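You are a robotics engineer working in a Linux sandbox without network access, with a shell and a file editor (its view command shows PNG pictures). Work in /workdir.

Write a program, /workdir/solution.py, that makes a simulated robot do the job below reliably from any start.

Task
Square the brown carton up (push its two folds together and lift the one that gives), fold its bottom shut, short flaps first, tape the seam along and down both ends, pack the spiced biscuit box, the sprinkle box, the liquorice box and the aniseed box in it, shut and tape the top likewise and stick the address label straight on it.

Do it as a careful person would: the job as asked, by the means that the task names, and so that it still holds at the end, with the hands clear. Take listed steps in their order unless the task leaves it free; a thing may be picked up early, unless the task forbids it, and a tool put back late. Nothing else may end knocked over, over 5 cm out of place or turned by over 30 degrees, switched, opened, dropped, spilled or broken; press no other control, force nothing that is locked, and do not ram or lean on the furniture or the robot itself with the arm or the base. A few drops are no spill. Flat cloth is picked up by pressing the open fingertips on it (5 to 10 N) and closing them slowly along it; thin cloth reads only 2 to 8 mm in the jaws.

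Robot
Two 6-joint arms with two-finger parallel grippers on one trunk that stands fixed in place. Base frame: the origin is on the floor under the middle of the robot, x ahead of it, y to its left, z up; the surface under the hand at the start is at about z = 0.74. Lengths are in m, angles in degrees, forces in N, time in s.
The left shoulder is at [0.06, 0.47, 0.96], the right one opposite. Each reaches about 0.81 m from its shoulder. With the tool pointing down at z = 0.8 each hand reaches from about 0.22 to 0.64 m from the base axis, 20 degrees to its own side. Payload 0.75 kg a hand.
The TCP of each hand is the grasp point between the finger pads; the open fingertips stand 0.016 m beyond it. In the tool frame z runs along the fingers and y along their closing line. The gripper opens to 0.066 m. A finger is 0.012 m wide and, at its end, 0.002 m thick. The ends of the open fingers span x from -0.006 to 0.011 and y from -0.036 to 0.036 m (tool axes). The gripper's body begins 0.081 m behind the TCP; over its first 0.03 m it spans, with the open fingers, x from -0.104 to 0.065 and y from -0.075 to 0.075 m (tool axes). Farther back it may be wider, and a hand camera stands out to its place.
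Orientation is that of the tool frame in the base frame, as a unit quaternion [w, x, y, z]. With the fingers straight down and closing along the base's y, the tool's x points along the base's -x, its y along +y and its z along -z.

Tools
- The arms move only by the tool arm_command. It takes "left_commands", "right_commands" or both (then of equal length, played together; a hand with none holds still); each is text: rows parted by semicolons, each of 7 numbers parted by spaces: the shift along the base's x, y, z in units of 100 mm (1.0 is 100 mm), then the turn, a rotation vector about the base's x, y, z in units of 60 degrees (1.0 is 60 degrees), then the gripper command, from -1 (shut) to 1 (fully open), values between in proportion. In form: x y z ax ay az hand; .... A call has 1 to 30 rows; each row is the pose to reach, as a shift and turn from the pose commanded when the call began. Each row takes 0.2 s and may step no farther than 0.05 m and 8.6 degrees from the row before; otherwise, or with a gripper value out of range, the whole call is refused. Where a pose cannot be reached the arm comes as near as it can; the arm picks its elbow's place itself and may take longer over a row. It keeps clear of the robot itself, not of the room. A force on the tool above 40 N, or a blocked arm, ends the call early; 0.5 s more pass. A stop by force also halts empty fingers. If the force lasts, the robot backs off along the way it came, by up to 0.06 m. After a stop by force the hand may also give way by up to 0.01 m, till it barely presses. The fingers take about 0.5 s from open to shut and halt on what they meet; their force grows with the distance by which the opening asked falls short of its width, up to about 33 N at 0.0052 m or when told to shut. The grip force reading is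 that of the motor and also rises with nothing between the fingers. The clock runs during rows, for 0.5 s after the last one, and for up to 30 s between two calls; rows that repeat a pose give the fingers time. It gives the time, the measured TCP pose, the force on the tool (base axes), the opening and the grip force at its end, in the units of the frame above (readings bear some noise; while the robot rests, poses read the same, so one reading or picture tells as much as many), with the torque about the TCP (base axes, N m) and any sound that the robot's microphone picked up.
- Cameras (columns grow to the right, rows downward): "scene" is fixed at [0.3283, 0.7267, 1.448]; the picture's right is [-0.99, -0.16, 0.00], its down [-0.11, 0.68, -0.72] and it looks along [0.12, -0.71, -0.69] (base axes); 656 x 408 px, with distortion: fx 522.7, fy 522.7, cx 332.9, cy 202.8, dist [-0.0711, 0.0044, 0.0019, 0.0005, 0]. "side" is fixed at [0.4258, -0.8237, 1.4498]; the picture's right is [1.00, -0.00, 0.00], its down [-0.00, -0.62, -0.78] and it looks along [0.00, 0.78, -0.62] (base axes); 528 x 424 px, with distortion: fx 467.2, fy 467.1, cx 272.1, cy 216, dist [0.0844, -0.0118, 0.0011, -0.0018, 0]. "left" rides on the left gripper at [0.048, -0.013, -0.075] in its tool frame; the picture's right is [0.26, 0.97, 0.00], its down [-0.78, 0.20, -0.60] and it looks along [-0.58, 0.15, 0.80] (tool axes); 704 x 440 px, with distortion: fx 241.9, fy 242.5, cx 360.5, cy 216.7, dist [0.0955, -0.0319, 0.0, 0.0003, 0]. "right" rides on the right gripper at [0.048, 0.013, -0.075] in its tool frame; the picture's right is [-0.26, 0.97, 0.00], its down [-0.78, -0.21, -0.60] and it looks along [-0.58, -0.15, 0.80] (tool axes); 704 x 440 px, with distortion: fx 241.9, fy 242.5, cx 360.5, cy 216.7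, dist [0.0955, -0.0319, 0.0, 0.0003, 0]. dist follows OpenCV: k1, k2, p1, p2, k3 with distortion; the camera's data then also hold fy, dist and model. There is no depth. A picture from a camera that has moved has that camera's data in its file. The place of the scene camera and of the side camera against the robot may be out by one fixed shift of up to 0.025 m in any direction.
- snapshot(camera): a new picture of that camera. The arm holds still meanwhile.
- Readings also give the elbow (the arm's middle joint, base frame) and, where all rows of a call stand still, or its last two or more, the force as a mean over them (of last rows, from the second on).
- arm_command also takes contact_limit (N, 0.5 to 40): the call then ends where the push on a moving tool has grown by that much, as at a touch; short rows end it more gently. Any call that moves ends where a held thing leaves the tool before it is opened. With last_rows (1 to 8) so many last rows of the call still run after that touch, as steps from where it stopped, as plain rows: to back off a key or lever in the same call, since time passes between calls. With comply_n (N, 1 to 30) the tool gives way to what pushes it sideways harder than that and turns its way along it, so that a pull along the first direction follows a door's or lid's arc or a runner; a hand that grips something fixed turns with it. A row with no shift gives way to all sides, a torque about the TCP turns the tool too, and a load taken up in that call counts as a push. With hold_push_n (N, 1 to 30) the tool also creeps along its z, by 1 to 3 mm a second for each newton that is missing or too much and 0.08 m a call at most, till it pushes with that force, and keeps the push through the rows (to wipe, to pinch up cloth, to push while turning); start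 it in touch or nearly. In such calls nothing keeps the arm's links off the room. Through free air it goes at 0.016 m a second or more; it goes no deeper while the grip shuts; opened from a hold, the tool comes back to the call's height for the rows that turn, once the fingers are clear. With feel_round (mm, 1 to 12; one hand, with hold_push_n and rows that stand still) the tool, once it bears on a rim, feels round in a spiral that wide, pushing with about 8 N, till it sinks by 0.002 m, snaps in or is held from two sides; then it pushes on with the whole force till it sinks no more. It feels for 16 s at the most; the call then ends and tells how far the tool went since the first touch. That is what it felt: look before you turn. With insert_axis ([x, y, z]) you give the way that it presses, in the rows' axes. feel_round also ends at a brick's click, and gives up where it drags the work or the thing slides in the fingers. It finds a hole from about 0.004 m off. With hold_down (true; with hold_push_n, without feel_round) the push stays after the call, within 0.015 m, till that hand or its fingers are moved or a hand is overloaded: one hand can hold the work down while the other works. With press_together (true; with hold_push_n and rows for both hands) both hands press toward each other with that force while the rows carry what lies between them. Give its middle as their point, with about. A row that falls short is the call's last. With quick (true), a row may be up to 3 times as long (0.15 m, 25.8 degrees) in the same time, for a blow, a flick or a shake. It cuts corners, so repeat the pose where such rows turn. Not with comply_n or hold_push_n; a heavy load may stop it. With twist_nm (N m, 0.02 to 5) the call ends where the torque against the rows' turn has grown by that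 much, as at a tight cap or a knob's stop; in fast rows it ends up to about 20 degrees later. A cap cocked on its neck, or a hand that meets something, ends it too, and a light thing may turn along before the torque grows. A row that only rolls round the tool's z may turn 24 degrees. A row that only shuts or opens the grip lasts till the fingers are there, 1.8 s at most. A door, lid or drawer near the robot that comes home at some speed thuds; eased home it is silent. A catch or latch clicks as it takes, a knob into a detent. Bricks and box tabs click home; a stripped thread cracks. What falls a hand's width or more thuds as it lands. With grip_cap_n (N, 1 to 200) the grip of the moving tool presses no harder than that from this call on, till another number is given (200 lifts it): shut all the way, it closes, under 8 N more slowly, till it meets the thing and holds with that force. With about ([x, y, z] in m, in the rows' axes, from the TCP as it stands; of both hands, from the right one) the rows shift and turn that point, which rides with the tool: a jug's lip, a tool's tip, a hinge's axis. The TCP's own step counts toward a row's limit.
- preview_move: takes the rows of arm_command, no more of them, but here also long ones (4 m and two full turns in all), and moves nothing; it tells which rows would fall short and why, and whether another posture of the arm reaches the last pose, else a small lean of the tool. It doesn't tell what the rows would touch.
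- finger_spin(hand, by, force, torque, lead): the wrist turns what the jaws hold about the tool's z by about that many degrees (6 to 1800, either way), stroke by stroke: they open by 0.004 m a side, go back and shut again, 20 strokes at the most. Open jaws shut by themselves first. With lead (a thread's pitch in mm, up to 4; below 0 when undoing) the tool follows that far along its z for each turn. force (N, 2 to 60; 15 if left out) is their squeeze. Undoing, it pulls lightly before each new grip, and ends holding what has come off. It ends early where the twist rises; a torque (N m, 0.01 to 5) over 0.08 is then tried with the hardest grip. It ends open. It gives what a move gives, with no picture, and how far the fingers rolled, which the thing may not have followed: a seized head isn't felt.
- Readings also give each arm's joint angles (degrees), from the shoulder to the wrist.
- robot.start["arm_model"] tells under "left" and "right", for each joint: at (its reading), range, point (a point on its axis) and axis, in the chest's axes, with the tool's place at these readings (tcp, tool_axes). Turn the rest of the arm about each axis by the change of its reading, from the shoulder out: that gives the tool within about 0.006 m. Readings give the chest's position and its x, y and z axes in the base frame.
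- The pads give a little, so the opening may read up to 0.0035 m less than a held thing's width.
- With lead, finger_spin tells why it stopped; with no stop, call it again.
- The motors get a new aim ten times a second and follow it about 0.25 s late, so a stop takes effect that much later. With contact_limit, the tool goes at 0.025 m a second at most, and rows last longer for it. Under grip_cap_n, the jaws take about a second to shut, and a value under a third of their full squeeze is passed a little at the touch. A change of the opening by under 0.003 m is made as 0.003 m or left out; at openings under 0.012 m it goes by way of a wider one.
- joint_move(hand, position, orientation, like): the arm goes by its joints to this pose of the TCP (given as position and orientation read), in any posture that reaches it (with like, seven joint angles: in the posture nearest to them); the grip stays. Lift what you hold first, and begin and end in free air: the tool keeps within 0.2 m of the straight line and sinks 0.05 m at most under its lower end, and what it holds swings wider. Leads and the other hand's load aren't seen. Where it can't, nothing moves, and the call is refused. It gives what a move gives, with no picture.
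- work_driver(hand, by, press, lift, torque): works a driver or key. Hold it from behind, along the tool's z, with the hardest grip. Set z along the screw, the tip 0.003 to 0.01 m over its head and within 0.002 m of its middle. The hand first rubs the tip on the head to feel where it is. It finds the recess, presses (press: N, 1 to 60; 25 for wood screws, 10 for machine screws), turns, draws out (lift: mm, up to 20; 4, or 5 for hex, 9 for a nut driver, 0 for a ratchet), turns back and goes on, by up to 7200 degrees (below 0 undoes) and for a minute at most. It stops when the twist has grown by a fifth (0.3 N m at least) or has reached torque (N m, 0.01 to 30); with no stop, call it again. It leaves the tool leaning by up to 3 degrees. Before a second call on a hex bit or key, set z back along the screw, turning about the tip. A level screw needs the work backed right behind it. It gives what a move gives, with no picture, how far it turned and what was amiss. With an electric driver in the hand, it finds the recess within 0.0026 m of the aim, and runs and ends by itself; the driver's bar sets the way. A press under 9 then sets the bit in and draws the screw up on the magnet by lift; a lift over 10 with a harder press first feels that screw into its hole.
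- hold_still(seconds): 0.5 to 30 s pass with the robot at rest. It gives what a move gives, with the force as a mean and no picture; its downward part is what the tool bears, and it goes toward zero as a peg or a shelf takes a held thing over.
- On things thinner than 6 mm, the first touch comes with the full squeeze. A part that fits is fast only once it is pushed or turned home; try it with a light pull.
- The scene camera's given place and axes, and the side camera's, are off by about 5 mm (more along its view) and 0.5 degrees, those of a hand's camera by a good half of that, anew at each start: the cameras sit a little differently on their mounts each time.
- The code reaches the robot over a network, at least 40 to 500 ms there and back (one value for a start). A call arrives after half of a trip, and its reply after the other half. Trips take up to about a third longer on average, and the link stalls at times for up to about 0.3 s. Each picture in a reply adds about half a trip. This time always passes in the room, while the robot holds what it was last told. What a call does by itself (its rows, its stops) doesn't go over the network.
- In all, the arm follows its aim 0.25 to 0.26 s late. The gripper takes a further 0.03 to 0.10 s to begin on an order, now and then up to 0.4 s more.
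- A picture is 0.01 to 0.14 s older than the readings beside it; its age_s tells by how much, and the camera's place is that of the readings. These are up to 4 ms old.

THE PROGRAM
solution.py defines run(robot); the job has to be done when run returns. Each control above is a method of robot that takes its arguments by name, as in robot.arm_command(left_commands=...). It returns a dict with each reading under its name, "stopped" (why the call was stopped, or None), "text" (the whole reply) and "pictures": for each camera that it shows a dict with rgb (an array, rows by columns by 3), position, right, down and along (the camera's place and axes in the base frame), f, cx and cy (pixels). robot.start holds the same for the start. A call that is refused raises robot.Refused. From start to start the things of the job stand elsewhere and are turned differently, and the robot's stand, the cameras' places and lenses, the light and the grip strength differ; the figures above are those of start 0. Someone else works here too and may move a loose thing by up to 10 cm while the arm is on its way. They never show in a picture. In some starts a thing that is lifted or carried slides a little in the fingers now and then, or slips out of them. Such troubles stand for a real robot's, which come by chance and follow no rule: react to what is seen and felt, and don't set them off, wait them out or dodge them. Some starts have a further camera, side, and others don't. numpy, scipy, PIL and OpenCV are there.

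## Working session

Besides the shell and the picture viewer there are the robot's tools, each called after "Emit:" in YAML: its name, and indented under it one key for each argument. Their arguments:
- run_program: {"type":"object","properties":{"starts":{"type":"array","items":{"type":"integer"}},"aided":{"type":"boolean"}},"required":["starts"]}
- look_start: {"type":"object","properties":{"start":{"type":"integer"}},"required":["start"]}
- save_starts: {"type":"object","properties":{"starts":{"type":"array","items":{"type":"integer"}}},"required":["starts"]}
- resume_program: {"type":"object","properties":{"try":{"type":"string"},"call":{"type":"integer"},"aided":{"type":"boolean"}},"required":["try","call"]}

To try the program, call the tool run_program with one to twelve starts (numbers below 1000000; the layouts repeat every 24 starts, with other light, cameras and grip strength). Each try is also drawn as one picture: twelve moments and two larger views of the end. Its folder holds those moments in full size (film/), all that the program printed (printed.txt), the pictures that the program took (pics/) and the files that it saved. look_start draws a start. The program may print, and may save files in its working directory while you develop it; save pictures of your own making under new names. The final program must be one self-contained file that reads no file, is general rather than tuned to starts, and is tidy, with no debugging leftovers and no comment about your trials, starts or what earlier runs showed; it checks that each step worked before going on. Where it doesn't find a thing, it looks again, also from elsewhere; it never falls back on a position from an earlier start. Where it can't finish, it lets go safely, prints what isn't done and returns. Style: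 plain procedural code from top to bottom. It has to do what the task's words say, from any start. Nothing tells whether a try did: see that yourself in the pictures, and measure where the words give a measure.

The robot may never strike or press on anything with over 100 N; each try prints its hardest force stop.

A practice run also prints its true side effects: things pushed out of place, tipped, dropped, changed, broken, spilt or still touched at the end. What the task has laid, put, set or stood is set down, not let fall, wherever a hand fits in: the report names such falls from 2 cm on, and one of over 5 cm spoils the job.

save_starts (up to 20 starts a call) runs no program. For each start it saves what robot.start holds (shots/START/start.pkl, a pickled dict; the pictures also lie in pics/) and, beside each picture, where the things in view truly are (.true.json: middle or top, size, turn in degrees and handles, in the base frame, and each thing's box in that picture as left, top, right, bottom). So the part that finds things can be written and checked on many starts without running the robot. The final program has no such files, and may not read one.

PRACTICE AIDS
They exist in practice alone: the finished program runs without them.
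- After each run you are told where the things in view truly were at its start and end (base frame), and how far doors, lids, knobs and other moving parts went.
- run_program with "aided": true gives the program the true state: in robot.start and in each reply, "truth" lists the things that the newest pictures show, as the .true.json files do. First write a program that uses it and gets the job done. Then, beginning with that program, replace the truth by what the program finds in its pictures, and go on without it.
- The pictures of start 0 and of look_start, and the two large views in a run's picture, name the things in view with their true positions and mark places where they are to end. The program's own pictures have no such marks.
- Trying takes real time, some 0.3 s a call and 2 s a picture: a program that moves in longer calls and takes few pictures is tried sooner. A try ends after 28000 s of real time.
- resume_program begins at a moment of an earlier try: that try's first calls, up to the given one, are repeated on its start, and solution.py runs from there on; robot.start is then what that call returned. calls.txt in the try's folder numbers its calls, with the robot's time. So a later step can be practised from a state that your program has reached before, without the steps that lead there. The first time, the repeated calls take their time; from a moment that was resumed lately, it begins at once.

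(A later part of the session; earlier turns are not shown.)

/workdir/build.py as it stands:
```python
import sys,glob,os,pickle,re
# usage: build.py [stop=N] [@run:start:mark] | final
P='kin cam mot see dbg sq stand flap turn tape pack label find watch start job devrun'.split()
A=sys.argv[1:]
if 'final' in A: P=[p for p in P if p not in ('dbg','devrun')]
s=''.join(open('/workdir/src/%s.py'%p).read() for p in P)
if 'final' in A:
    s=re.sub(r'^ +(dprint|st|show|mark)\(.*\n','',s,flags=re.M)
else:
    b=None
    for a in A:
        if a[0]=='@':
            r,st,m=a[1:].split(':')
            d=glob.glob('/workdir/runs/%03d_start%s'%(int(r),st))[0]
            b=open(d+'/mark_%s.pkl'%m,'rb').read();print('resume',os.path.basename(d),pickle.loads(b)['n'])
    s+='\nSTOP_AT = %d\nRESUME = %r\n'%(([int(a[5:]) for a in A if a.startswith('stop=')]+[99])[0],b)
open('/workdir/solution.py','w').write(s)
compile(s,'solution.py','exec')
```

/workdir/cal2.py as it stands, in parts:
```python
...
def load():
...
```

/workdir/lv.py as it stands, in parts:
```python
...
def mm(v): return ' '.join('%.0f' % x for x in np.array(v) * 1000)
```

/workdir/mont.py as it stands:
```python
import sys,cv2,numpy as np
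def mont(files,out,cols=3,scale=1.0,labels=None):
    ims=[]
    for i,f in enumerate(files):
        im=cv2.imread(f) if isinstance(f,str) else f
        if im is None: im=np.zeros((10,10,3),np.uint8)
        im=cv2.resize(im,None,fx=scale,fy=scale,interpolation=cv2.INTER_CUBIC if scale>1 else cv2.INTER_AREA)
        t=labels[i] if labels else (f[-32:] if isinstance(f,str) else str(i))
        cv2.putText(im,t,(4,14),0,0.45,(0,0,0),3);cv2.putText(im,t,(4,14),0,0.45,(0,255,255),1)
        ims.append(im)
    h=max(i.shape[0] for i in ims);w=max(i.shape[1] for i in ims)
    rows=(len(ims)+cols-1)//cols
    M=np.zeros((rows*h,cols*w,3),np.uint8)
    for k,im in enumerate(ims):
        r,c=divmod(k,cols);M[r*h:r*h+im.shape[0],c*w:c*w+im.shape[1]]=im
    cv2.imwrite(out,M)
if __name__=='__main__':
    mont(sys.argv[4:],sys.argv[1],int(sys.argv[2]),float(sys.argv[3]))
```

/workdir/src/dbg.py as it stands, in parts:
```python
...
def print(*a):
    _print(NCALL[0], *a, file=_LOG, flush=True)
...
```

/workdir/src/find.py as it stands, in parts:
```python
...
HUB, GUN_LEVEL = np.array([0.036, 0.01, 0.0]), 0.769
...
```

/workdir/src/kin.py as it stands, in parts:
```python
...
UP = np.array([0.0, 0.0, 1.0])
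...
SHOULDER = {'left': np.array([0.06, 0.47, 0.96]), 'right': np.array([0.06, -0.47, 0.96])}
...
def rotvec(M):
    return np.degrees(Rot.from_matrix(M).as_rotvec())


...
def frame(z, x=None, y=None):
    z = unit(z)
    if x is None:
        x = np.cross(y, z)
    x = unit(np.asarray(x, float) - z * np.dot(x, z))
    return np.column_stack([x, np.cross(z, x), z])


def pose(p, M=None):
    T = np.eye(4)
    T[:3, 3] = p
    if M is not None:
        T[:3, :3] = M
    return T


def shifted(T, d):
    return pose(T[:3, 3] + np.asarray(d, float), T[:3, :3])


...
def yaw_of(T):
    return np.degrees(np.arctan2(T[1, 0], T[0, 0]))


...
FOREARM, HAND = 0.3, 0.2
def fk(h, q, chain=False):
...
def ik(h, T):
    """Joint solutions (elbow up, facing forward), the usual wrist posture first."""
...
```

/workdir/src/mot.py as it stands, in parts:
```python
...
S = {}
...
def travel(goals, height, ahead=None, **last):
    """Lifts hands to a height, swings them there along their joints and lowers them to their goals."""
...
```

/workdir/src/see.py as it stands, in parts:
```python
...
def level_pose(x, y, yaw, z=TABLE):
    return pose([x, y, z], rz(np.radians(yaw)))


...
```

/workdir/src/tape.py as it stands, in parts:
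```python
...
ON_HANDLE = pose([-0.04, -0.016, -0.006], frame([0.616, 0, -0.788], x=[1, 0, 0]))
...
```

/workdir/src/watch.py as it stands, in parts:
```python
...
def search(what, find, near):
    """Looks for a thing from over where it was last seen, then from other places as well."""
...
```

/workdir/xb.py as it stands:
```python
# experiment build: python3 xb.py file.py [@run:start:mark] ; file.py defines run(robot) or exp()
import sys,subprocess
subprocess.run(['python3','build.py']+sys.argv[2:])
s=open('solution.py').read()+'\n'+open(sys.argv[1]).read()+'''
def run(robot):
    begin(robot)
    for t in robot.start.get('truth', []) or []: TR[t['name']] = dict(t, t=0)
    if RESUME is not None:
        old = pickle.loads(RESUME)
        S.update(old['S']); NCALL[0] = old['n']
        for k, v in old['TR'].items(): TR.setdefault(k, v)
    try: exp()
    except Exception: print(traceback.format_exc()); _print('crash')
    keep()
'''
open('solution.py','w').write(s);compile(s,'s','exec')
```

```bash
cd /workdir; cat world.py | head -40; cat > t12.py <<'EOF'
from lv import *
W=pickle.load(open('world.pkl','rb'))
for q in ([-10,0,163,-152,26,-11],[-9,3,163,-157,24,-9],[-7,20,162,-163,41,1]):
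    T,e,w=fk('right',np.array(q,float),True); print(q,'wrist',mm(w-SHOULDER['right']),'r',mm([np.hypot(*(w-SHOULDER['right'])[:2])]),'tcp',mm(T[:3,3]))
print(type(W), list(W[0].keys()) if isinstance(W[0],dict) else W[0])
EOF
python3 t12.py; sed -n '120,152p' src/find.py; grep -h 'gun [01]\|held ' runs/10[23]_*/log.txt | cut -c1-30 | tr '\n' ';'
```

```text
"""layout facts for dry runs -> world.pkl"""
from lv import *
from dev import truth,startviews
W={}
EDGE=dict(enumerate([.12,.14,.19,.18,.15,.16,.14,.296,.14,.16,.212,.24,.14,.15,.21,.19,.2,.26,.268,.19,.2,.145,.21,.15]))
LEFT=dict(enumerate([.52,.5,.6,.53,.6,.55,.6,.53,.58,.65,.65,.66,.5,.53,.6,.55,.7,.58,.62,.55,.46,.49,.67,.48]))
for s in range(24):
    t=truth(s)
    for f in glob.glob('runs/1*_start%d/views.pkl'%s)[:1]:
        if s!=18: t.update(pickle.load(open(f,'rb'))[0]['TR']);t.update({k:v for k,v in pickle.load(open(f,'rb'))[-1]['TR'].items() if k=='blue tape gun'})
    if 'blue tape gun' in t: G=gl(t)
    else:
        V=[dict(v,camera=c,opening=0.066) for k in (s,s+24) if k<40 for c,v in startviews(k).items()]
        G,q=find_gun(V);print(s,'vision',G[:2,3],q)
    c=t['brown carton'];l=t['address label']
    W[s]=dict(G=G,C=level_pose(*c['centre'][:2],c['yaw']+90),L=level_pose(*l['centre'][:2],l['yaw']+90,LABEL_LEVEL),B={n:level_pose(*t[n]['centre'][:2],t[n]['yaw']) for n in BOXES},edge=EDGE[s],left=LEFT[s])
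pickle.dump(W,open('world.pkl','wb'))
def gun_dist(G,P):
    p=at(inv(G),P);z=p[:,2]
    roll=np.maximum(np.hypot(p[:,0]-0.036,p[:,1]-0.01)-0.055,z-0.027)
    return np.minimum(roll,np.maximum(np.maximum(np.abs(p[:,0]+0.088)-0.064,np.abs(p[:,1]+0.016)-0.011),z-0.015))
for s,w in W.items():
    C=w['C'];o=[]
    for lean in (20,10):
        P=at(C@pusher('right',-LONG/2-SHORT-0.012,0.008,lean),hand_points(0.05));o.append(gun_dist(w['G'],P).min())
    P=at(C@pusher('left',LONG/2+0.008,0.006,15),hand_points(0.05))
    print(s,'C',C[:2,3],'hub',at(w['G'],HUB)[:2],'gun clear',np.round(o,3),'boxes',np.round([distance_to((w['B'][n],BOXES[n]),P).min() for n in BOXES],3))
[-10, 0, 163, -152, 26, -11] wrist 145 -26 13 r 147 tcp 323 -558 824
[-9, 3, 163, -157, 24, -9] wrist 146 -23 5 r 148 tcp 316 -543 806
[-7, 20, 162, -163, 41, 1] wrist 147 -18 -38 r 148 tcp 322 -541 766
<class 'dict'> ['G', 'C', 'L', 'B', 'edge', 'left']
HUB, GUN_LEVEL = np.array([0.036, 0.01, 0.0]), 0.769


def gun_faces():
    """The blue parts of the tape gun: the hub's upper side and the handle."""
    handle = [cuboid(xs, (-0.027, -0.006), (-0.015, 0.015)) for xs in ((-0.152, -0.08), (-0.08, -0.024))]
    return np.vstack([disc(HUB + 0.0245 * UP, 0.0355), *handle])


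def gun_in_hand(view):
    """The right hand's pose in the frame of the gun that it holds, with the quality of the fit."""
    def held(p):
        return ON_HANDLE @ inv(small_pose(p))

    view = dict(view, T=inv(view['tool']) @ view['read'] @ small_pose(S['mount']['right']))
    fits = [fit_shape([view], [2 * blue_colour(view) - 1], lambda p: at(inv(held(p)), gun_faces()),
                      np.array([0, 0, 0, 0, droop, 0.0]), [5, 1, 5, 0.5, 8, 0.5], (40, 24, 12, 6, 4)) for droop in (0, -12, -24)]
    p, quality = max(fits, key=lambda fit: fit[1])
    return held(p), quality


def find_gun(views):
    def seen(x, y):
        r, off = np.hypot(x - HUB[0], y - HUB[1]), np.maximum(np.abs(x + 0.089) - 0.064, np.abs(y + 0.016) - 0.012)
        return np.where((r < 0.037) | (off < 0), 1.0, -0.5 * ((r < 0.055) | (off < 0.015)))

    fields = [blue_colour(v) - table_colour(v) - orange_colour(v) for v in views]
    score = seen_from_above(views, [blue_colour(v) for v in views], [GUN_LEVEL + 0.02])
    _, *place = best_place(score, seen, 0.18, range(-180, 180, 6))
    p, quality = fit_shape(views, fields, lambda p: at(level_pose(*p, GUN_LEVEL), gun_faces()), np.array(place), [0.015, 0.015, 8], (14, 8, 4, 3))
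    return level_pose(*p, GUN_LEVEL), quality


277   search tape gun 0.63 | C;282   search tape gun 0.48 | C;287   search tape gun 0.49 | C;292   search tape gun 0.50 | C;307   search tape gun 0.62 | C;312   search tape gun 0.48 | C;317   search tape gun 0.49 | C;322   search tape gun 0.50 | C;337   search tape gun 0.63 | C;342   search tape gun 0.48 | C;347   search tape gun 0.49 | C;352   search tape gun 0.50 | C;367   search tape gun 0.63 | C;372   search tape gun 0.49 | C;377   search tape gun 0.49 | C;382   search tape gun 0.50 | C;397   search tape gun 0.63 | C;402   search tape gun 0.48 | C;407   search tape gun 0.49 | C;412   search tape gun 0.50 | C;427   search tape gun 0.63 | C;432   search tape gun 0.48 | C;437   search tape gun 0.49 | C;442   search tape gun 0.50 | C;206   search tape gun 0.97 | C;211   gun 0.95 4 | C[330 -164 ;217   held 0.86 | C[330 -164 8;542   search tape gun 0.97 | C;547   gun 0.96 4 | C[452 -32 7;555   held 0.85 | C[452 -32 79;207   search tape gun 0.97 | C;214   gun 0.95 4 | C[337 -164 ;236   search tape gun 0.97 | C;242   gun 0.97 2 | C[337 -164 ;249   held 0.87 | C[337 -164 8;326   STOP stopped in row 3 (r;190   search tape gun 0.99 | C;195   gun 0.98 3 | C[322 -160 ;203   held 0.79 | C[322 -160 8;584   search tape gun 0.99 | C;589   gun 0.99 3 | C[444 -31 7;597   held 0.90 | C[444 -31 79;
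```

View /workdir/v/a.png

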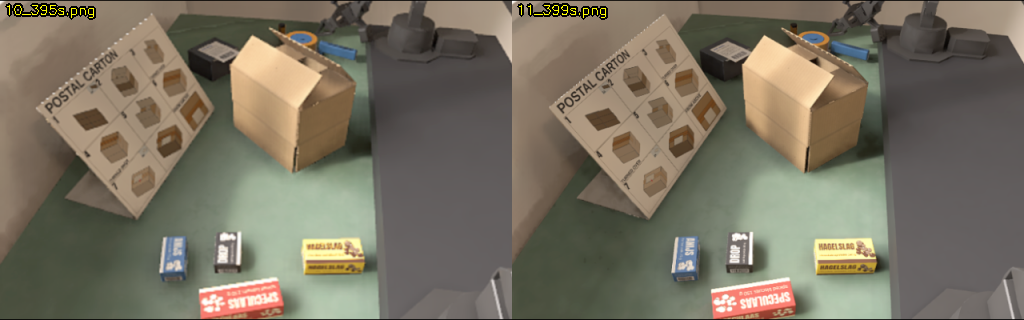

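```bash
cd /workdir; cat > t12.py <<'EOF'
from lv import *
W=pickle.load(open('world.pkl','rb'))
o=[]
for s,w in W.items():
    H=w['G']@ON_HANDLE; wr=H[:3,3]-H[:3,2]*HAND-SHOULDER['right']
    o.append((np.hypot(*wr[:2]),s,mm(w['G'][:2,3]),yaw_of(w['G'])))
print(' | '.join('%d: r%.0f [%s] %.0f'%(s,r*1000,p,y) for r,s,p,y in sorted(o)))
EOF
python3 t12.py
cat > x.py <<'EOF'
def row(A, B):
    return ' '.join('%.4f' % v for v in (*(10 * (B - A)[:3, 3]), *(rotvec(B[:3, :3] @ A[:3, :3].T) / 60), 1))
def exp():
    for tilt in (38, 25):
        for y, yaw in ((-0.54, -20), (-0.48, -3), (-0.36, -1)):
            a = np.radians(tilt)
            hold = pose(ON_HANDLE[:3, 3], frame([np.sin(a), 0, -np.cos(a)], x=[1, 0, 0]))
            H = lambda x, dz: shifted(level_pose(x, y, yaw, GUN_LEVEL) @ hold, dz * UP)
            travel({'right': H(0.45, 0.1)}, 0.95)
            for dz in (0, 0.045, 0.1):
                xs = np.arange(0.42, 0.27, -0.006)
                r = S['robot'].preview_move(right_commands=';'.join(row(S['sent']['right'], H(x, dz)) for x in xs))
                t = r['text']
                import re
                m = re.search(r'row (\d+):', t)
                k = int(m.group(1)) - 1 if m else None
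                if k is None: print(tilt, y, dz, 'none', t[:100])
                else:
                    T = H(xs[k], dz); w = T[:3, 3] - T[:3, 2] * HAND - SHOULDER['right']
                    print(tilt, y, dz, 'x %.3f' % xs[k], 'r %.0f z %.0f' % (1000 * np.hypot(*w[:2]), 1000 * w[2]), [q.round() for q in ik('right', T)][:1], t[m.start():m.start() + 60].replace('\n', ' '))
EOF
python3 xb.py x.py
```

```text
23: r136 [359 -493] -10 | 8: r136 [358 -486] -3 | 0: r141 [357 -540] -21 | 6: r159 [377 -416] -1 | 5: r159 [373 -407] -3 | 12: r159 [350 -400] -14 | 19: r160 [384 -469] -8 | 4: r169 [366 -365] -1 | 13: r179 [378 -461] -27 | 21: r180 [397 -443] -12 | 2: r186 [409 -493] -10 | 3: r192 [414 -456] 3 | 1: r201 [412 -384] 0 | 15: r203 [396 -373] -9 | 20: r212 [417 -536] 1 | 14: r226 [407 -356] -12 | 9: r232 [409 -343] -10 | 10: r232 [409 -343] -10 | 22: r232 [409 -343] -10 | 16: r236 [421 -301] 14 | 17: r245 [466 -451] -11 | 18: r270 [473 -386] -12 | 11: r286 [444 -300] -10 | 7: r319 [541 -518] -12
```

Emit:
run_program:
  starts: [0]
  aided: true

```text
start 0: the program ran to its end; ended at 32 s after 18 calls; force stops 0; side effects: none; picture: runs/111_start0/film.png
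truly, at the start (base frame, m): brown carton middle [0.339, -0.108, 0.742], turned -88.0 degrees; spiced biscuit box middle [0.395, 0.128, 0.76], turned 179.0 degrees; brown carton inside top [0.294, -0.109, 0.828], turned -88.0 degrees; sprinkle box middle [0.26, 0.277, 0.76], turned -170.0 degrees; liquorice box middle [0.46, 0.296, 0.755], turned -80.0 degrees; aniseed box middle [0.536, 0.037, 0.756], turned 128.0 degrees; address label middle [0.635, -0.374, 0.815], turned -123.0 degrees; brown carton back wall middle [0.343, -0.278, 0.752], turned to 178.0 degrees (shut 90.0, open 0.0); brown carton back top flap middle [0.437, -0.276, 0.752], turned to 0.0 degrees (shut 90.0, open 0.0); brown carton front top flap middle [0.432, -0.106, 0.742], turned to 0.0 degrees (shut 90.0, open 0.0); brown carton left wall middle [0.338, -0.073, 0.749], turned to 2.0 degrees (shut 90.0, open 0.0); brown carton right wall middle [0.344, -0.313, 0.745], turned to 2.0 degrees (shut 90.0, open 0.0); brown carton left top flap middle [0.428, -0.071, 0.749], turned to 0.0 degrees (shut 90.0, open 0.0); brown carton right top flap middle [0.434, -0.311, 0.745], turned to -0.0 degrees (shut 90.0, open 0.0); brown carton back bottom flap middle [0.249, -0.28, 0.752], turned to 0.0 degrees (shut 90.0, open 0.0); brown carton front bottom flap middle [0.245, -0.111, 0.742], turned to 0.0 degrees (shut 90.0, open 0.0)
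truly, at the end (base frame, m): brown carton middle [0.339, -0.108, 0.742], turned -88.0 degrees; spiced biscuit box middle [0.395, 0.128, 0.76], turned 179.0 degrees; brown carton inside top [0.294, -0.109, 0.828], turned -88.0 degrees; sprinkle box middle [0.26, 0.277, 0.76], turned -170.0 degrees; liquorice box middle [0.46, 0.296, 0.755], turned -80.0 degrees; aniseed box middle [0.536, 0.037, 0.756], turned 128.0 degrees; address label middle [0.635, -0.374, 0.815], turned -123.0 degrees; blue tape gun middle [0.357, -0.54, 0.769], turned -20.0 degrees; brown carton right top flap middle [0.434, -0.311, 0.745], turned to -0.0 degrees (shut 90.0, open 0.0); brown carton right wall middle [0.344, -0.313, 0.745], turned to 2.0 degrees (shut 90.0, open 0.0); brown carton back top flap middle [0.437, -0.276, 0.752], turned to 0.0 degrees (shut 90.0, open 0.0); brown carton back wall middle [0.343, -0.278, 0.752], turned to 178.0 degrees (shut 90.0, open 0.0); brown carton right bottom flap middle [0.254, -0.315, 0.745], turned to -0.0 degrees (shut 90.0, open 0.0); label feeder middle [0.657, -0.388, 0.777], turned -123.0 degrees; brown carton back bottom flap middle [0.249, -0.28, 0.752], turned to 0.0 degrees (shut 90.0, open 0.0); brown carton left wall middle [0.338, -0.073, 0.749], turned to 2.0 degrees (shut 90.0, open 0.0)
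truly, parts that move: brown carton back wall turns from 90 (shut) to 0 (open) degrees: 178 at the start, 178 to 178 on the way, 178 at the end; brown carton back top flap turns from 90 (shut) to 0 (open) degrees: 0 at the start, 0 to 0 on the way, 0 at the end; brown carton front top flap turns from 90 (shut) to 0 (open) degrees: 0 at the start, 0 to 0 on the way, 0 at the end; brown carton left wall turns from 90 (shut) to 0 (open) degrees: 2 at the start, 2 to 2 on the way, 2 at the end; brown carton right wall turns from 90 (shut) to 0 (open) degrees: 2 at the start, 2 to 2 on the way, 2 at the end; brown carton left top flap turns from 90 (shut) to 0 (open) degrees: 0 at the start, 0 to 0 on the way, 0 at the end; brown carton right top flap turns from 90 (shut) to 0 (open) degrees: -0 at the start, -0 to -0 on the way, -0 at the end; brown carton back bottom flap turns from 90 (shut) to 0 (open) degrees: 0 at the start, 0 to 0 on the way, 0 at the end
crash
```

```bash
cd /workdir; cat runs/111*/log.txt | sed 's/  */ /g' | cut -c1-200
```

```text
2 38 -0.54 0 x 0.402 r 186 z -39 [array([ -9., 21., 155., -168., 34., -2.])] row 4: joint 6 at its end (1 is at the shoulder); short by 0
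2 38 -0.54 0.045 x 0.372 r 156 z 6 [array([ -11., 4., 161., -166., 23., -6.])] row 9: the arm would meet the robot's body; short by 0.007 m
2 38 -0.54 0.1 x 0.360 r 144 z 61 [array([ -12., -17., 161., -112., 5., -62.])] row 11: the arm would meet the robot's body; short by 0.007 
4 38 -0.48 0 x 0.420 r 197 z -39 [] row 1: joint 6 at its end (1 is at the shoulder); short by 0
4 38 -0.48 0.045 x 0.378 r 155 z 6 [array([ -6., 4., 162., 175., 23., 2.])] row 8: the arm would meet the robot's body; short by 0.003 m
4 38 -0.48 0.1 x 0.366 r 143 z 61 [array([ -7., -17., 161., 132., 3., 45.])] row 10: the arm would meet the robot's body; short by 0.004 
5 38 -0.36 0 x 0.372 r 177 z -39 [array([ 33., 21., 156., -143., 35., -3.])] row 9: the arm would meet the robot's body; short by 0.008 m
5 38 -0.36 0.045 x 0.372 r 177 z 6 [array([ 33., 6., 157., -127., 25., -22.])] row 9: the arm would meet the robot's body; short by 0.008 m
5 38 -0.36 0.1 x 0.330 r 144 z 61 [array([ 42., -17., 161., -77., 26., -68.])] row 16: the arm would meet the robot's body; short by 0.008 
6 25 -0.54 0 x 0.420 r 241 z -16 [array([ -10., 17., 144., -146., 7., -25.])] row 1: the arm can't take that pose from this posture; short
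6 25 -0.54 0.045 x 0.354 r 177 z 29 [array([-14., -2., 157., -92., 3., -83.])] row 12: the arm would meet the robot's body; short by 0.008 
6 25 -0.54 0.1 x 0.318 r 142 z 84 [array([ -17., -24., 160., -3., 20., -175.])] row 18: the arm would meet the robot's body; short by 0.008 
6 Traceback (most recent call last):
 File "solution.py", line 2154, in run
 try: exp()
 ~~~^^
 File "solution.py", line 2134, in exp
 travel({'right': H(0.45, 0.1)}, 0.95)
 ~~~~~~^^^^^^^^^^^^^^^^^^^^^^^^^^^^^^^
 File "solution.py", line 376, in travel
 raise RuntimeError('a place is out of reach of the %s arm' % h)
RuntimeError: a place is out of reach of the right arm
```

```bash
cd /workdir; cat dry.py; cat t6.py | head -40; cat dryall.sh
```

```text
"""kinematic dry run: exec(open('dry.py').read()) after setting PARTS"""
import sys,pickle
import numpy as np
exec(''.join(open('/workdir/src/%s.py'%p).read() for p in PARTS))
np.set_printoptions(precision=3,suppress=True,linewidth=200)
RESUME=None
def to_quat(M): return np.roll(Rot.from_matrix(M).as_quat(), 1)
def mm(v): return ''
def box(x,y,z,n=4): return np.array([(a,b,c) for a in np.linspace(*x,n) for b in np.linspace(*y,n) for c in np.linspace(*z,n)])
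def hand_cloud(w):
    f=[(x,s*(w/2+y),0.016-d) for d in np.linspace(0,0.085,8) for x in (-0.003-d*0.4*min(1,0.05/(d+1e-9)),0.008+d*0.27) for y in (0,0.002+d*0.4) for s in (1,-1)]
    cyl=[(r*np.cos(a),r*np.sin(a),z) for z,r in ((-0.1,0.033),(-0.12,0.033),(-0.14,0.033),(-0.16,0.035),(-0.18,0.04),(-0.2,0.04),(-0.23,0.035)) for a in np.arange(12)*np.pi/6]
    return np.vstack([f,cyl,box((-0.025,0.025),(-0.075,0.075),(-0.095,-0.075),7),box((0.03,0.063),(-0.025,0.025),(-0.1,-0.072)),box((-0.12,-0.05),(-0.022,0.022),(-0.14,-0.095),5)])
class Dry:
    class Refused(Exception): pass
    def __init__(s,q=None):
        s.q=q or {'left':np.array([52.3,19,67.7,0.1,94.7,52.1]),'right':np.array([41.6,12.6,89.7,0.1,79.1,41.4])}
        s.cmd={h:fk(h,s.q[h]+SAG*levers(h,s.q[h])) for h in HANDS};s.w={h:0.066 for h in HANDS};s.t=0;s.n=0;s.log=[];s.start=s.reply();s.start['pictures']={};s.held={}
    def reply(s,text=''):
        r={'time':s.t,'stopped':None,'text':text}
        for h in HANDS:
            T=fk(h,s.q[h]);r.update({h+'_position':T[:3,3],h+'_orientation':to_quat(T[:3,:3]),h+'_joint angles':np.insert(s.q[h],2,0),h+'_ft_force':np.zeros(3),h+'_ft_torque':np.zeros(3),h+'_grip_width':max(s.w[h],0.003),h+'_finger_force':0})
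        return r
    def hold_still(s,seconds): s.t+=seconds;return s.reply()
    def joint_move(s): pass
    def cloud(s,h):
        T,e,w=fk(h,s.q[h],True)
        ring=np.array([[1,0,0],[-1,0,0],[0,1,0],[0,-1,0],[0,0,1],[0,0,-1]])*0.035
        return np.vstack([at(T,hand_cloud(s.w[h])),*([at(T,s.held[h])] if h in s.held else []),(np.linspace(e,w,10)[:,None]+ring).reshape(-1,3)])
    def arm_command(s,**a):
        from scipy.spatial import cKDTree
        rows={h:np.array([[float(v) for v in r.split()] for r in a[h+'_commands'].split(';')]) for h in HANDS if h+'_commands' in a}
        A=dict(s.cmd);s.n+=1;bad=''
        for k in range(len(next(iter(rows.values())))):
            for h,R in rows.items():
                r=R[k];T=pose(A[h][:3,3]+r[:3]/10,cv2.Rodrigues(np.radians(r[3:6]*60))[0]@A[h][:3,:3]);s.cmd[h]=T;s.w[h]=(r[6]+1)*0.033
                c=ik(h,T);q0=s.q[h]+SAG*levers(h,s.q[h]);q=min(c,key=lambda q:np.abs(q-q0).sum(),default=None)
                if q is None or np.abs(q-q0).max()>70:
                    bad or print('DRY: %s unreachable/jump call %d row %d'%(h,s.n,k),T[:3,3],q0.round(),None if q is None else q.round());bad='out of reach'
                    if q is None: continue
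                s.q[h]=q-SAG*levers(h,q)
            P={h:s.cloud(h) for h in HANDS};e={'n':s.n,'hh':cKDTree(P['left']).query(P['right'])[0].min()}
            for h in HANDS:
                q=s.q[h];p=P[h];w=fk(h,q,True)[2];body=p[64:]
                e[h]=(np.minimum(q-JOINT_LO,JOINT_HI-q).min(),abs(q[4]),0.604-np.linalg.norm(w-SHOULDER[h]),body[:,2].min()-TABLE,np.maximum(p[:,0]-0.15,p[:,2]-0.85).min(),q.copy(),fk(h,q),s.w[h])
            s.log.append(e);s.t+=0.2
        s.t+=1
        return s.reply(bad)
    def report(s,name):
        L=s.log;s.log=[]
        if not L: return
        print('%-10s calls %d rows %d hand-hand %.0f |'%(name,len({e['n'] for e in L}),len(L),1000*min(e['hh'] for e in L)),*['%s lim %.0f q5 %.0f reach %.0f table %.0f deck %.0f |'%(h[0],*[min(e[h][i] for e in L)*m for i,m in enumerate((1,1,1000,1000,1000))]) for h in HANDS])
        return L
def show(*a): pass
def dprint(*a): pass

def mark(*a): pass
GUN=np.vstack([box((-0.153,-0.02),(-0.027,-0.005),(-0.016,0.016),6),[(0.036+0.055*np.cos(a),0.007+0.055*np.sin(a),z) for a in np.arange(16)*np.pi/8 for z in (-0.029,0,0.029)],box((0.09,0.155),(-0.06,-0.02),(-0.029,0.029))])
def st(*a): pass
PARTS='kin cam mot see sq stand flap turn tape pack label find watch start job'.split()
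exec(open('dry.py').read())
import time
_tc=tape_cover
W=pickle.load(open('world.pkl','rb'))
def check_carton(): pass
def check_grip(*a): pass
def holds(*a): return True
def tape_cover(E):
    try: _tc(E)
    except TypeError: pass
    return (1,[1,1]) if S.get('tp')==E[2,3] else (0,[0,0])
def colour_inside(*a): return 1
def label_in_hand(): return True
def label_lies_on(G): return True
def look_round(): return []
def look(c): return None
def find_box(v,n,near=None): return (*S['boxes'][n],0.9)
def find_gun(v): return S['tape gun'],0.9
def fit_label(*a): return S['label'],0.9
def gun_in_hand(v): return DROOPED,0.9
def search(w,f,near):
    h,T=overlook(np.array([*near[:2],TABLE]));travel({h:T},headroom());return [S[w]]
def look_for_box(n): pass
def carton_state(v): return 0.9,S['maybe'][0]
def push_folds(C,h):
    travel(on_arc(C,3,-0.01),0.88);return True
def press_down(h,T,n): go({h:T})
def lay_tape(E):
    S['tp']=E[2,3]
    def g(*a): go({'right':gun_at(E,0,*a)},step=0.01,turn=4)
    g(-PAST_END-0.012,-0.08,100);g(-PAST_END+0.03,-0.08,100);g(-PAST_END+0.02,0.03,100);g(-0.04,0,100)
    aside = shifted(on_top(E, 0.05), E[:3, :3] @ [0.03, 0.03, 0])
    R.held['right']=at(inv(DROOPED),GUN)
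    go({'left': on_both_flaps(E, 0.05)}, step=0.015)
    travel({'left': aside}, aside[2, 3], {'left': [on_top(E, 0)]}, left_grip=SHUT)
    g(0.085,0.005,100);g(0.085,0.01,60);g(0.085,0.005,25);go({'left':on_top(E,0)});g(END+0.012,0,25);g(END-0.02,-0.075,25);g(END,-0.04,52);g(END+0.04,-0.035,52)
    go({'right': within_reach('right', gun_at(E, 0, PAST_END + 0.05, 0.05, 52))}, step=0.02);go({'left':aside});R.held.clear()
_sh=shove
def shove(E,g):
(python3 t6.py q 0 1 2 3 4 5 6 7 8 9 10 11 > /tmp/a.txt 2>&1 & python3 t6.py q 12 13 14 15 16 17 18 19 20 21 22 23 > /tmp/b.txt 2>&1; wait); cat /tmp/a.txt /tmp/b.txt | grep -v '^=.*\[\]' | cut -c1-170 | head -60
```

```bash
cd /workdir; cat src/pack.py
```

```text
BOXES = {'spiced biscuit box': np.array([0.14, 0.055, 0.04]), 'sprinkle box': np.array([0.11, 0.055, 0.04]),
         'liquorice box': np.array([0.075, 0.05, 0.03]), 'aniseed box': np.array([0.08, 0.045, 0.032])}
SLOTS = dict(zip(BOXES, (0.023, -0.02, 0.024, -0.022)))
GENTLE = 11
DECK = (pose([-0.35, 0, 0]), (1.02, 2.0, 0.86))


def lattice(xs, ys, zs, n=4):
    return np.array(list(itertools.product(*[np.linspace(*r, n) for r in (xs, ys, zs)])))


def hand_points(gap):
    """Points on a hand's fingers, rail, cameras and wrist, in the tool frame."""
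    fingers = [(x, s * (gap / 2 + y), 0.016 - d) for d in np.linspace(0, 0.085, 8) for s in (1, -1)
               for x in (-0.003 - 0.4 * min(d, 0.05), 0.008 + 0.27 * d) for y in (0, 0.002 + 0.4 * min(d, 0.06))]
    return np.vstack([fingers, lattice((-0.025, 0.025), (-0.075, 0.075), (-0.095, -0.075), 5),
                      lattice((0.03, 0.063), (-0.025, 0.025), (-0.1, -0.072), 3),
                      lattice((-0.12, -0.05), (-0.022, 0.022), (-0.14, -0.095), 3),
                      lattice((-0.033, 0.033), (-0.033, 0.033), (-0.22, -0.1), 4)])


def distance_to(solid, points):
    """How far points lie outside a cuboid, given by the pose of its base's middle and its size."""
    B, size = solid
    return (np.abs(at(inv(B), points) - [0, 0, size[2] / 2]) - np.array(size) / 2).max(-1)


def can_follow(h, poses, least=6):
    return (max(np.linalg.norm(T[:3, 3] - T[:3, 2] * HAND - SHOULDER[h]) for T in poses) < 0.595
            and any(leeway(h, q, poses) > least for q in postures(h, poses[0])))


def box_holds(size):
    """Ways to hold a box across its width, the plainest first: the hand in the box's frame, and a roll allowed at the grasp."""
    holds = []
    for lean, roll, along in itertools.product(range(0, 51, 5), (0, -10, 10), (0, size[0] / 2 - 0.018)):
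        M = ry(np.radians(lean)) @ frame(-UP, x=[1, 0, 0])
        tip = np.array([along - 0.008 * np.tan(np.radians(lean)), 0, max(size[2] - 0.022, 0.011)])
        holds.append((lean / 5 + abs(roll) / 2 + 5 * (along > 0), pose(tip - M @ [0.003, 0, 0.016], M), roll))
    return [hold[1:] for hold in sorted(holds, key=lambda hold: hold[0])]


def on_box(B, size, hold, roll):
    middle = [0, 0, size[2] / 2]
    return B @ pose(middle, rx(np.radians(roll))) @ inv(pose(middle)) @ hold


def arm_points(h, T):
    """Points on an open hand and on the forearm behind it."""
    _, elbow, wrist = fk(h, postures(h, T)[0], True)
    return np.vstack([at(T, hand_points(OPEN)), *[np.linspace(elbow, wrist, 8) + 0.04 * d for d in np.vstack([np.eye(3), -np.eye(3)])]])


def ways_to_pick(B, size, others, carton):
    """Each hand, box pose and hold with which a box can be taken from among other things."""
    far = max(B[0, 3] + 0.07, 0.65)
    for hold, roll in box_holds(size):
        for h, F in itertools.product(HANDS, (B, B @ pose([0, 0, 0], rz(np.pi)))):
            T = on_box(F, size, hold, roll)
            points, way = at(T, hand_points(OPEN)), [backed(T, 0.09), backed(T, 0.045), T, shifted(T, 0.02 * UP)]
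            if (points[:, 0].max() < far and all(distance_to(o, points).min() > 0.004 for o in [DECK, *others])
                    and can_follow(h, way) and min(distance_to(carton, arm_points(h, A)).min() for A in way) > 0.012):
                yield h, F, hold, roll


def slot_level(name):
    """The height of what lies under a box in the carton: the boxes go in two layers of two."""
    k = list(BOXES).index(name)
    return S['boxes'][list(BOXES)[k - 2]][1][2] if k > 1 else 0.0


def way_in(h, E, name, hold):
    """A hand's poses that bring a box down between the flaps to its slot, or None if there is no room."""
    size, edge, level = S['boxes'][name][1], SLOTS[name], slot_level(name)
    side, M = np.sign(edge), rz(np.radians(-90 * MIRROR[h]))
    for y in (0.04, 0.03, 0.02, 0.01):
        fits = []
        for tilt in range(19, 32, 2):
            roll = ry(np.radians(-tilt * side))
            T = pose(np.array([edge, y, level + CARD - RIM]) + roll @ [side * size[1] / 2, 0, 0], roll @ M) @ hold
            inside = at(T, hand_points(size[1] + 0.008))
            room = [SHORT / 2, LONG / 2] - np.abs(inside[inside[:, 2] < RIM + FLAP + 0.005, :2]).max(0)
            fits.append((min(room[0], 0.008) if room[1] > 0.008 else 0, -tilt, T))
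        room, _, T = max(fits)
        way = [pose([0, y, RIM + FLAP + z], M) @ hold for z in (0.015, -0.02)]
        way = [E @ A for A in way + [shifted(T, z * UP) for z in (0.115 - level, 0.02, 0.001)]]
        if room > 0.004 and y - size[0] / 2 > -0.032 and can_follow(h, way):
            return way
    return None


def carton_solid(level, p):
    F = level_pose(*p[:3])
    own = at(inv(F), carton_shape(level)(p).reshape(-1, 3))
    return F @ pose([*(own.max(0) + own.min(0))[:2] / 2, 0]), (*np.ptp(own[:, :2], axis=0), own[:, 2].max())


def other_boxes(name):
    return [box for other, box in S['boxes'].items() if other != name and other not in S['packed']]


def look_for_box(name):
    near = S['boxes'][name][0][:3, 3]
    S['boxes'][name] = search(name, lambda views: max(find_box(views, name, near), find_box(views, name), key=lambda fit: fit[2]), near)


def take_box(name, plan_for):
    """Picks a box up gently, in the plainest way for which there is a plan. Gives hand, hold and plan, or None."""
    B, size = S['boxes'][name]
    for h, F, hold, roll in ways_to_pick(B, size, other_boxes(name), carton_solid(*S['maybe'][0])):
        plan = plan_for(h, hold)
        if plan is not None:
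            break
    else:
        return None
    T = on_box(F, size, hold, roll)
    travel({h: backed(T, 0.09)}, headroom() + 0.03, {h: [T]}, **{h + '_grip': OPEN})
    seen, lying, quality = find_box(look_round(), name, B[:3, 3])
    seen = min(seen, seen @ pose([0, 0, 0], rz(np.pi)), key=lambda A: apart(A, F))
    dprint('box %s %s %.2f %.0f' % (name, h, quality, apart(seen, F) * 1000))
    if quality < 0.6 or apart(seen, F) > 0.03 or lying[1] != size[1]:
        look_for_box(name)
        raise RuntimeError('the %s is not where it was' % name)
    T = on_box(seen, size, hold, roll)
    go({h: backed(T, 0.045)}, step=0.02, rest=1)
    settle({h: backed(T, 0.045)})
    go({h: T}, step=0.01, rest=1)
    go({h + '_grip': SHUT, 'rows': 3}, grip_cap_n=GENTLE, rest=3)
    dprint('gripped %.1f %.1f' % (opening(h) * 1000, S['read'][h + '_finger_force']))
    check_grip(h, size[1])
    S['carried'][h] = lambda: holds(h, size[1]), lambda: put_down(h, T @ inv(hold), size, hold)
    go({h: raised(h, T, T[2, 3] + 0.07)}, step=0.012)
    check_grip(h, size[1])
    return h, hold, plan


def let_go_of_box(h, size):
    check_grip(h, size[1])
    del S['carried'][h]
    go({h + '_grip': min(size[1] + 0.011, OPEN), 'rows': 3}, {h: backed(S['aim'][h], 0.03)}, step=0.008, grip_cap_n=200)


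def put_in(h, way, size):
    travel({h: way[0]}, way[0][2, 3], {h: way})
    settle({h: way[0]}, 0.002)
    check_carton()
    check_grip(h, size[1])
    go(*[{h: T} for T in way[1:-1]], step=0.015, rest=1)
    dprint('low')
    go({h: way[-1]}, step=0.007, rest=1)
    dprint('down')
    let_go_of_box(h, size)
    go({h: shifted(way[2], 0.01 * UP)}, {h: way[1]}, {h: way[0]}, step=0.02)


def put_down(h, B, size, hold):
    T = B @ hold
    travel({h: shifted(T, 0.06 * UP)}, min(S['aim'][h][2, 3], headroom() + 0.08), {h: [T]})
    go({h: shifted(T, 0.02 * UP), 'step': 0.02}, {h: T}, step=0.007, rest=1)
    let_go_of_box(h, size)
    go({h: backed(T, 0.06)})


def swing_round(B, size):
    """Pushes on one end of a box that lies too far off until it points at the nearer shoulder."""
    h = min(HANDS, key=lambda h: np.linalg.norm(B[:3, 3] - SHOULDER[h]))
    out = unit((B[:3, 3] - SHOULDER[h]) * [1, 1, 0])
    F = B if B[:3, 0] @ out > 0 else B @ pose([0, 0, 0], rz(np.pi))
    turn = np.arctan2(F[:3, 1] @ out, F[:3, 0] @ out)
    lever = size[0] / 2 - 0.008
    pivot = pose([-(size[0] ** 2 + size[1] ** 2) / 14 / lever, 0, 0])
    M = frame(out - UP, x=-UP)

    def touching(angle, gap):
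        tip = at(F @ pivot @ pose([0, 0, 0], rz(angle)) @ inv(pivot), [lever, -np.sign(turn) * (size[1] / 2 + gap), 0.016])
        return within_reach(h, pose(tip - M @ [-0.003, 0, 0.016], M))

    way = [touching(a, 0.002) for a in np.linspace(0, turn - np.sign(turn) * min(0.3, abs(turn) / 2), 7)]
    start = touching(0, 0.018)
    travel({h: backed(start, 0.05)}, 0.98, {h: way}, **{h + '_grip': SHUT})
    go({h: start}, step=0.015, rest=1)
    settle({h: start})
    go(*[{h: T} for T in way], step=0.006, rest=1)
    go({h: backed(way[-1], 0.06)}, step=0.02)


def footprint(B, size):
    return at(B, lattice(*(size[:2, None] * [-0.5, 0.5]), (0.005, 0.005), 6)[::6])


def in_the_way(B, size):
    """Whether a box lies where the carton and the hands are going to be."""
    points, (level, p) = footprint(B, size), S['maybe'][0]
    moves = np.linspace(0, 1, 4) if level == TABLE and p[3] < 15 else [0]
    goal = np.array([*station('flat')[:2, 3], 0, *p[3:]])
    return (((points - S['shift'])[:, :2] < [0.545, 0.225]).all(1).any()
            or any(distance_to(carton_solid(level, p + s * (goal - p)), points).min() < 0.008 * (s > 0) for s in moves))


def packing_station(name, B, size):
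    """The station at which the carton is to stand while a box is taken from a place and packed, or None."""
    for where in ('pack', 'pack aside'):
        ways = ways_to_pick(B, size, other_boxes(name), (station(where), (2 * SIDE + 0.02, 2 * END + 0.02, 0.19)))
        if any(way_in(h, station(where, SQUAT), name, hold) for h, _, hold, _ in itertools.islice(ways, 12)):
            return where
    return None


def parking_place(h, name, hold):
    """A free place where a hand can set a box down and from which it can be packed, or None."""
    size, solids = S['boxes'][name][1], other_boxes(name)
    spots = sorted(itertools.product(np.arange(0.26, 0.6, 0.02), np.arange(0.26, 0.58, 0.02)), key=lambda p: np.hypot(p[0] - 0.42, p[1] - 0.33))
    for gap, (x, y), turn in itertools.product((0.04, 0.022), spots, (0, 30, -30, 60, -60, 90)):
        B = level_pose(x, y, 180 + turn + np.degrees(np.arctan2(y - SHOULDER[h][1], x - SHOULDER[h][0])))
        T, points = B @ hold, footprint(B, size)
        if (x >= clear_of_shoulder(h, B[:3, 3]) - 0.02 and all(distance_to(o, points).min() > gap for o in solids)
                and on_table(footprint(B, size + 0.02)) and not in_the_way(B, size)
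                and all(distance_to(o, at(T, hand_points(OPEN))).min() > 0.006 for o in [DECK, carton_solid(*S['maybe'][0]), *solids])
                and can_follow(h, [shifted(T, 0.05 * UP), T]) and packing_station(name, B, size) == 'pack'):
            return B
    return None


def set_aside(name):
    """Moves a box to a free place, or else turns it so that it can be taken."""
    B, size = S['boxes'][name]
    taken = take_box(name, lambda h, hold: parking_place(h, name, hold) if h == 'left' else None)
    if taken:
        h, hold, place = taken
        put_down(h, place, size, hold)
        S['boxes'][name] = place, size
    else:
        swing_round(B, size)
        look_for_box(name)


def make_room(name):
    B, size = S['boxes'][name]
    if not in_the_way(B, size) and packing_station(name, B, size):
        return True
    set_aside(name)
    return False


def colour_inside(view, E, name):
    """The area inside the carton that shows a box's colour, as a share of the box's top."""
    level = slot_level(name) + S['boxes'][name][1][2] - RIM
    uv = project(view, at(E, lattice((-0.075, 0.075), (-0.11, 0.11), (level, level), 30)[::30]))[None]
    red, yellow, bright = colours(view)
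    field = BOX_COLOURS[name](view)
    if name == 'liquorice box':
        field = (yellow < 0.55 * np.median(sample(yellow, uv))) & (red < np.median(sample(red, uv))) & (bright < np.median(sample(bright, uv)))
    return sample(field * view['clear'], uv).mean() * 0.15 * 0.22 / np.prod(BOXES[name][:2])


def lies_in_carton(E, name):
    """Looks into the carton for a box."""
    travel({'left': sighting('left', at(E, [0, 0.03, 0.25]), at(E, [0, 0.03, -RIM]), 20)}, headroom() + 0.02, left_grip=OPEN)
    share = colour_inside(look('left'), E, name)
    dprint('inside %.2f' % share)
    if share > 0.3:
        S['packed'].append(name)
    return share > 0.3


def pack(name):
    E, size = watch()[0], S['boxes'][name][1]
    if S.pop('lifted', None) == name and lies_in_carton(E, name):
        return True
    if not bring_to(packing_station(name, *S['boxes'][name]) or 'pack', 0.025):
        return False
    S['lifted'] = name
    taken = take_box(name, lambda h, hold: way_in(h, E, name, hold))
    if not taken:
        set_aside(name)
        return False
    h, _, way = taken
    put_in(h, way, size)
    if h == 'right':
        travel({h: REST[h]}, headroom())
    return lies_in_carton(E, name)
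```

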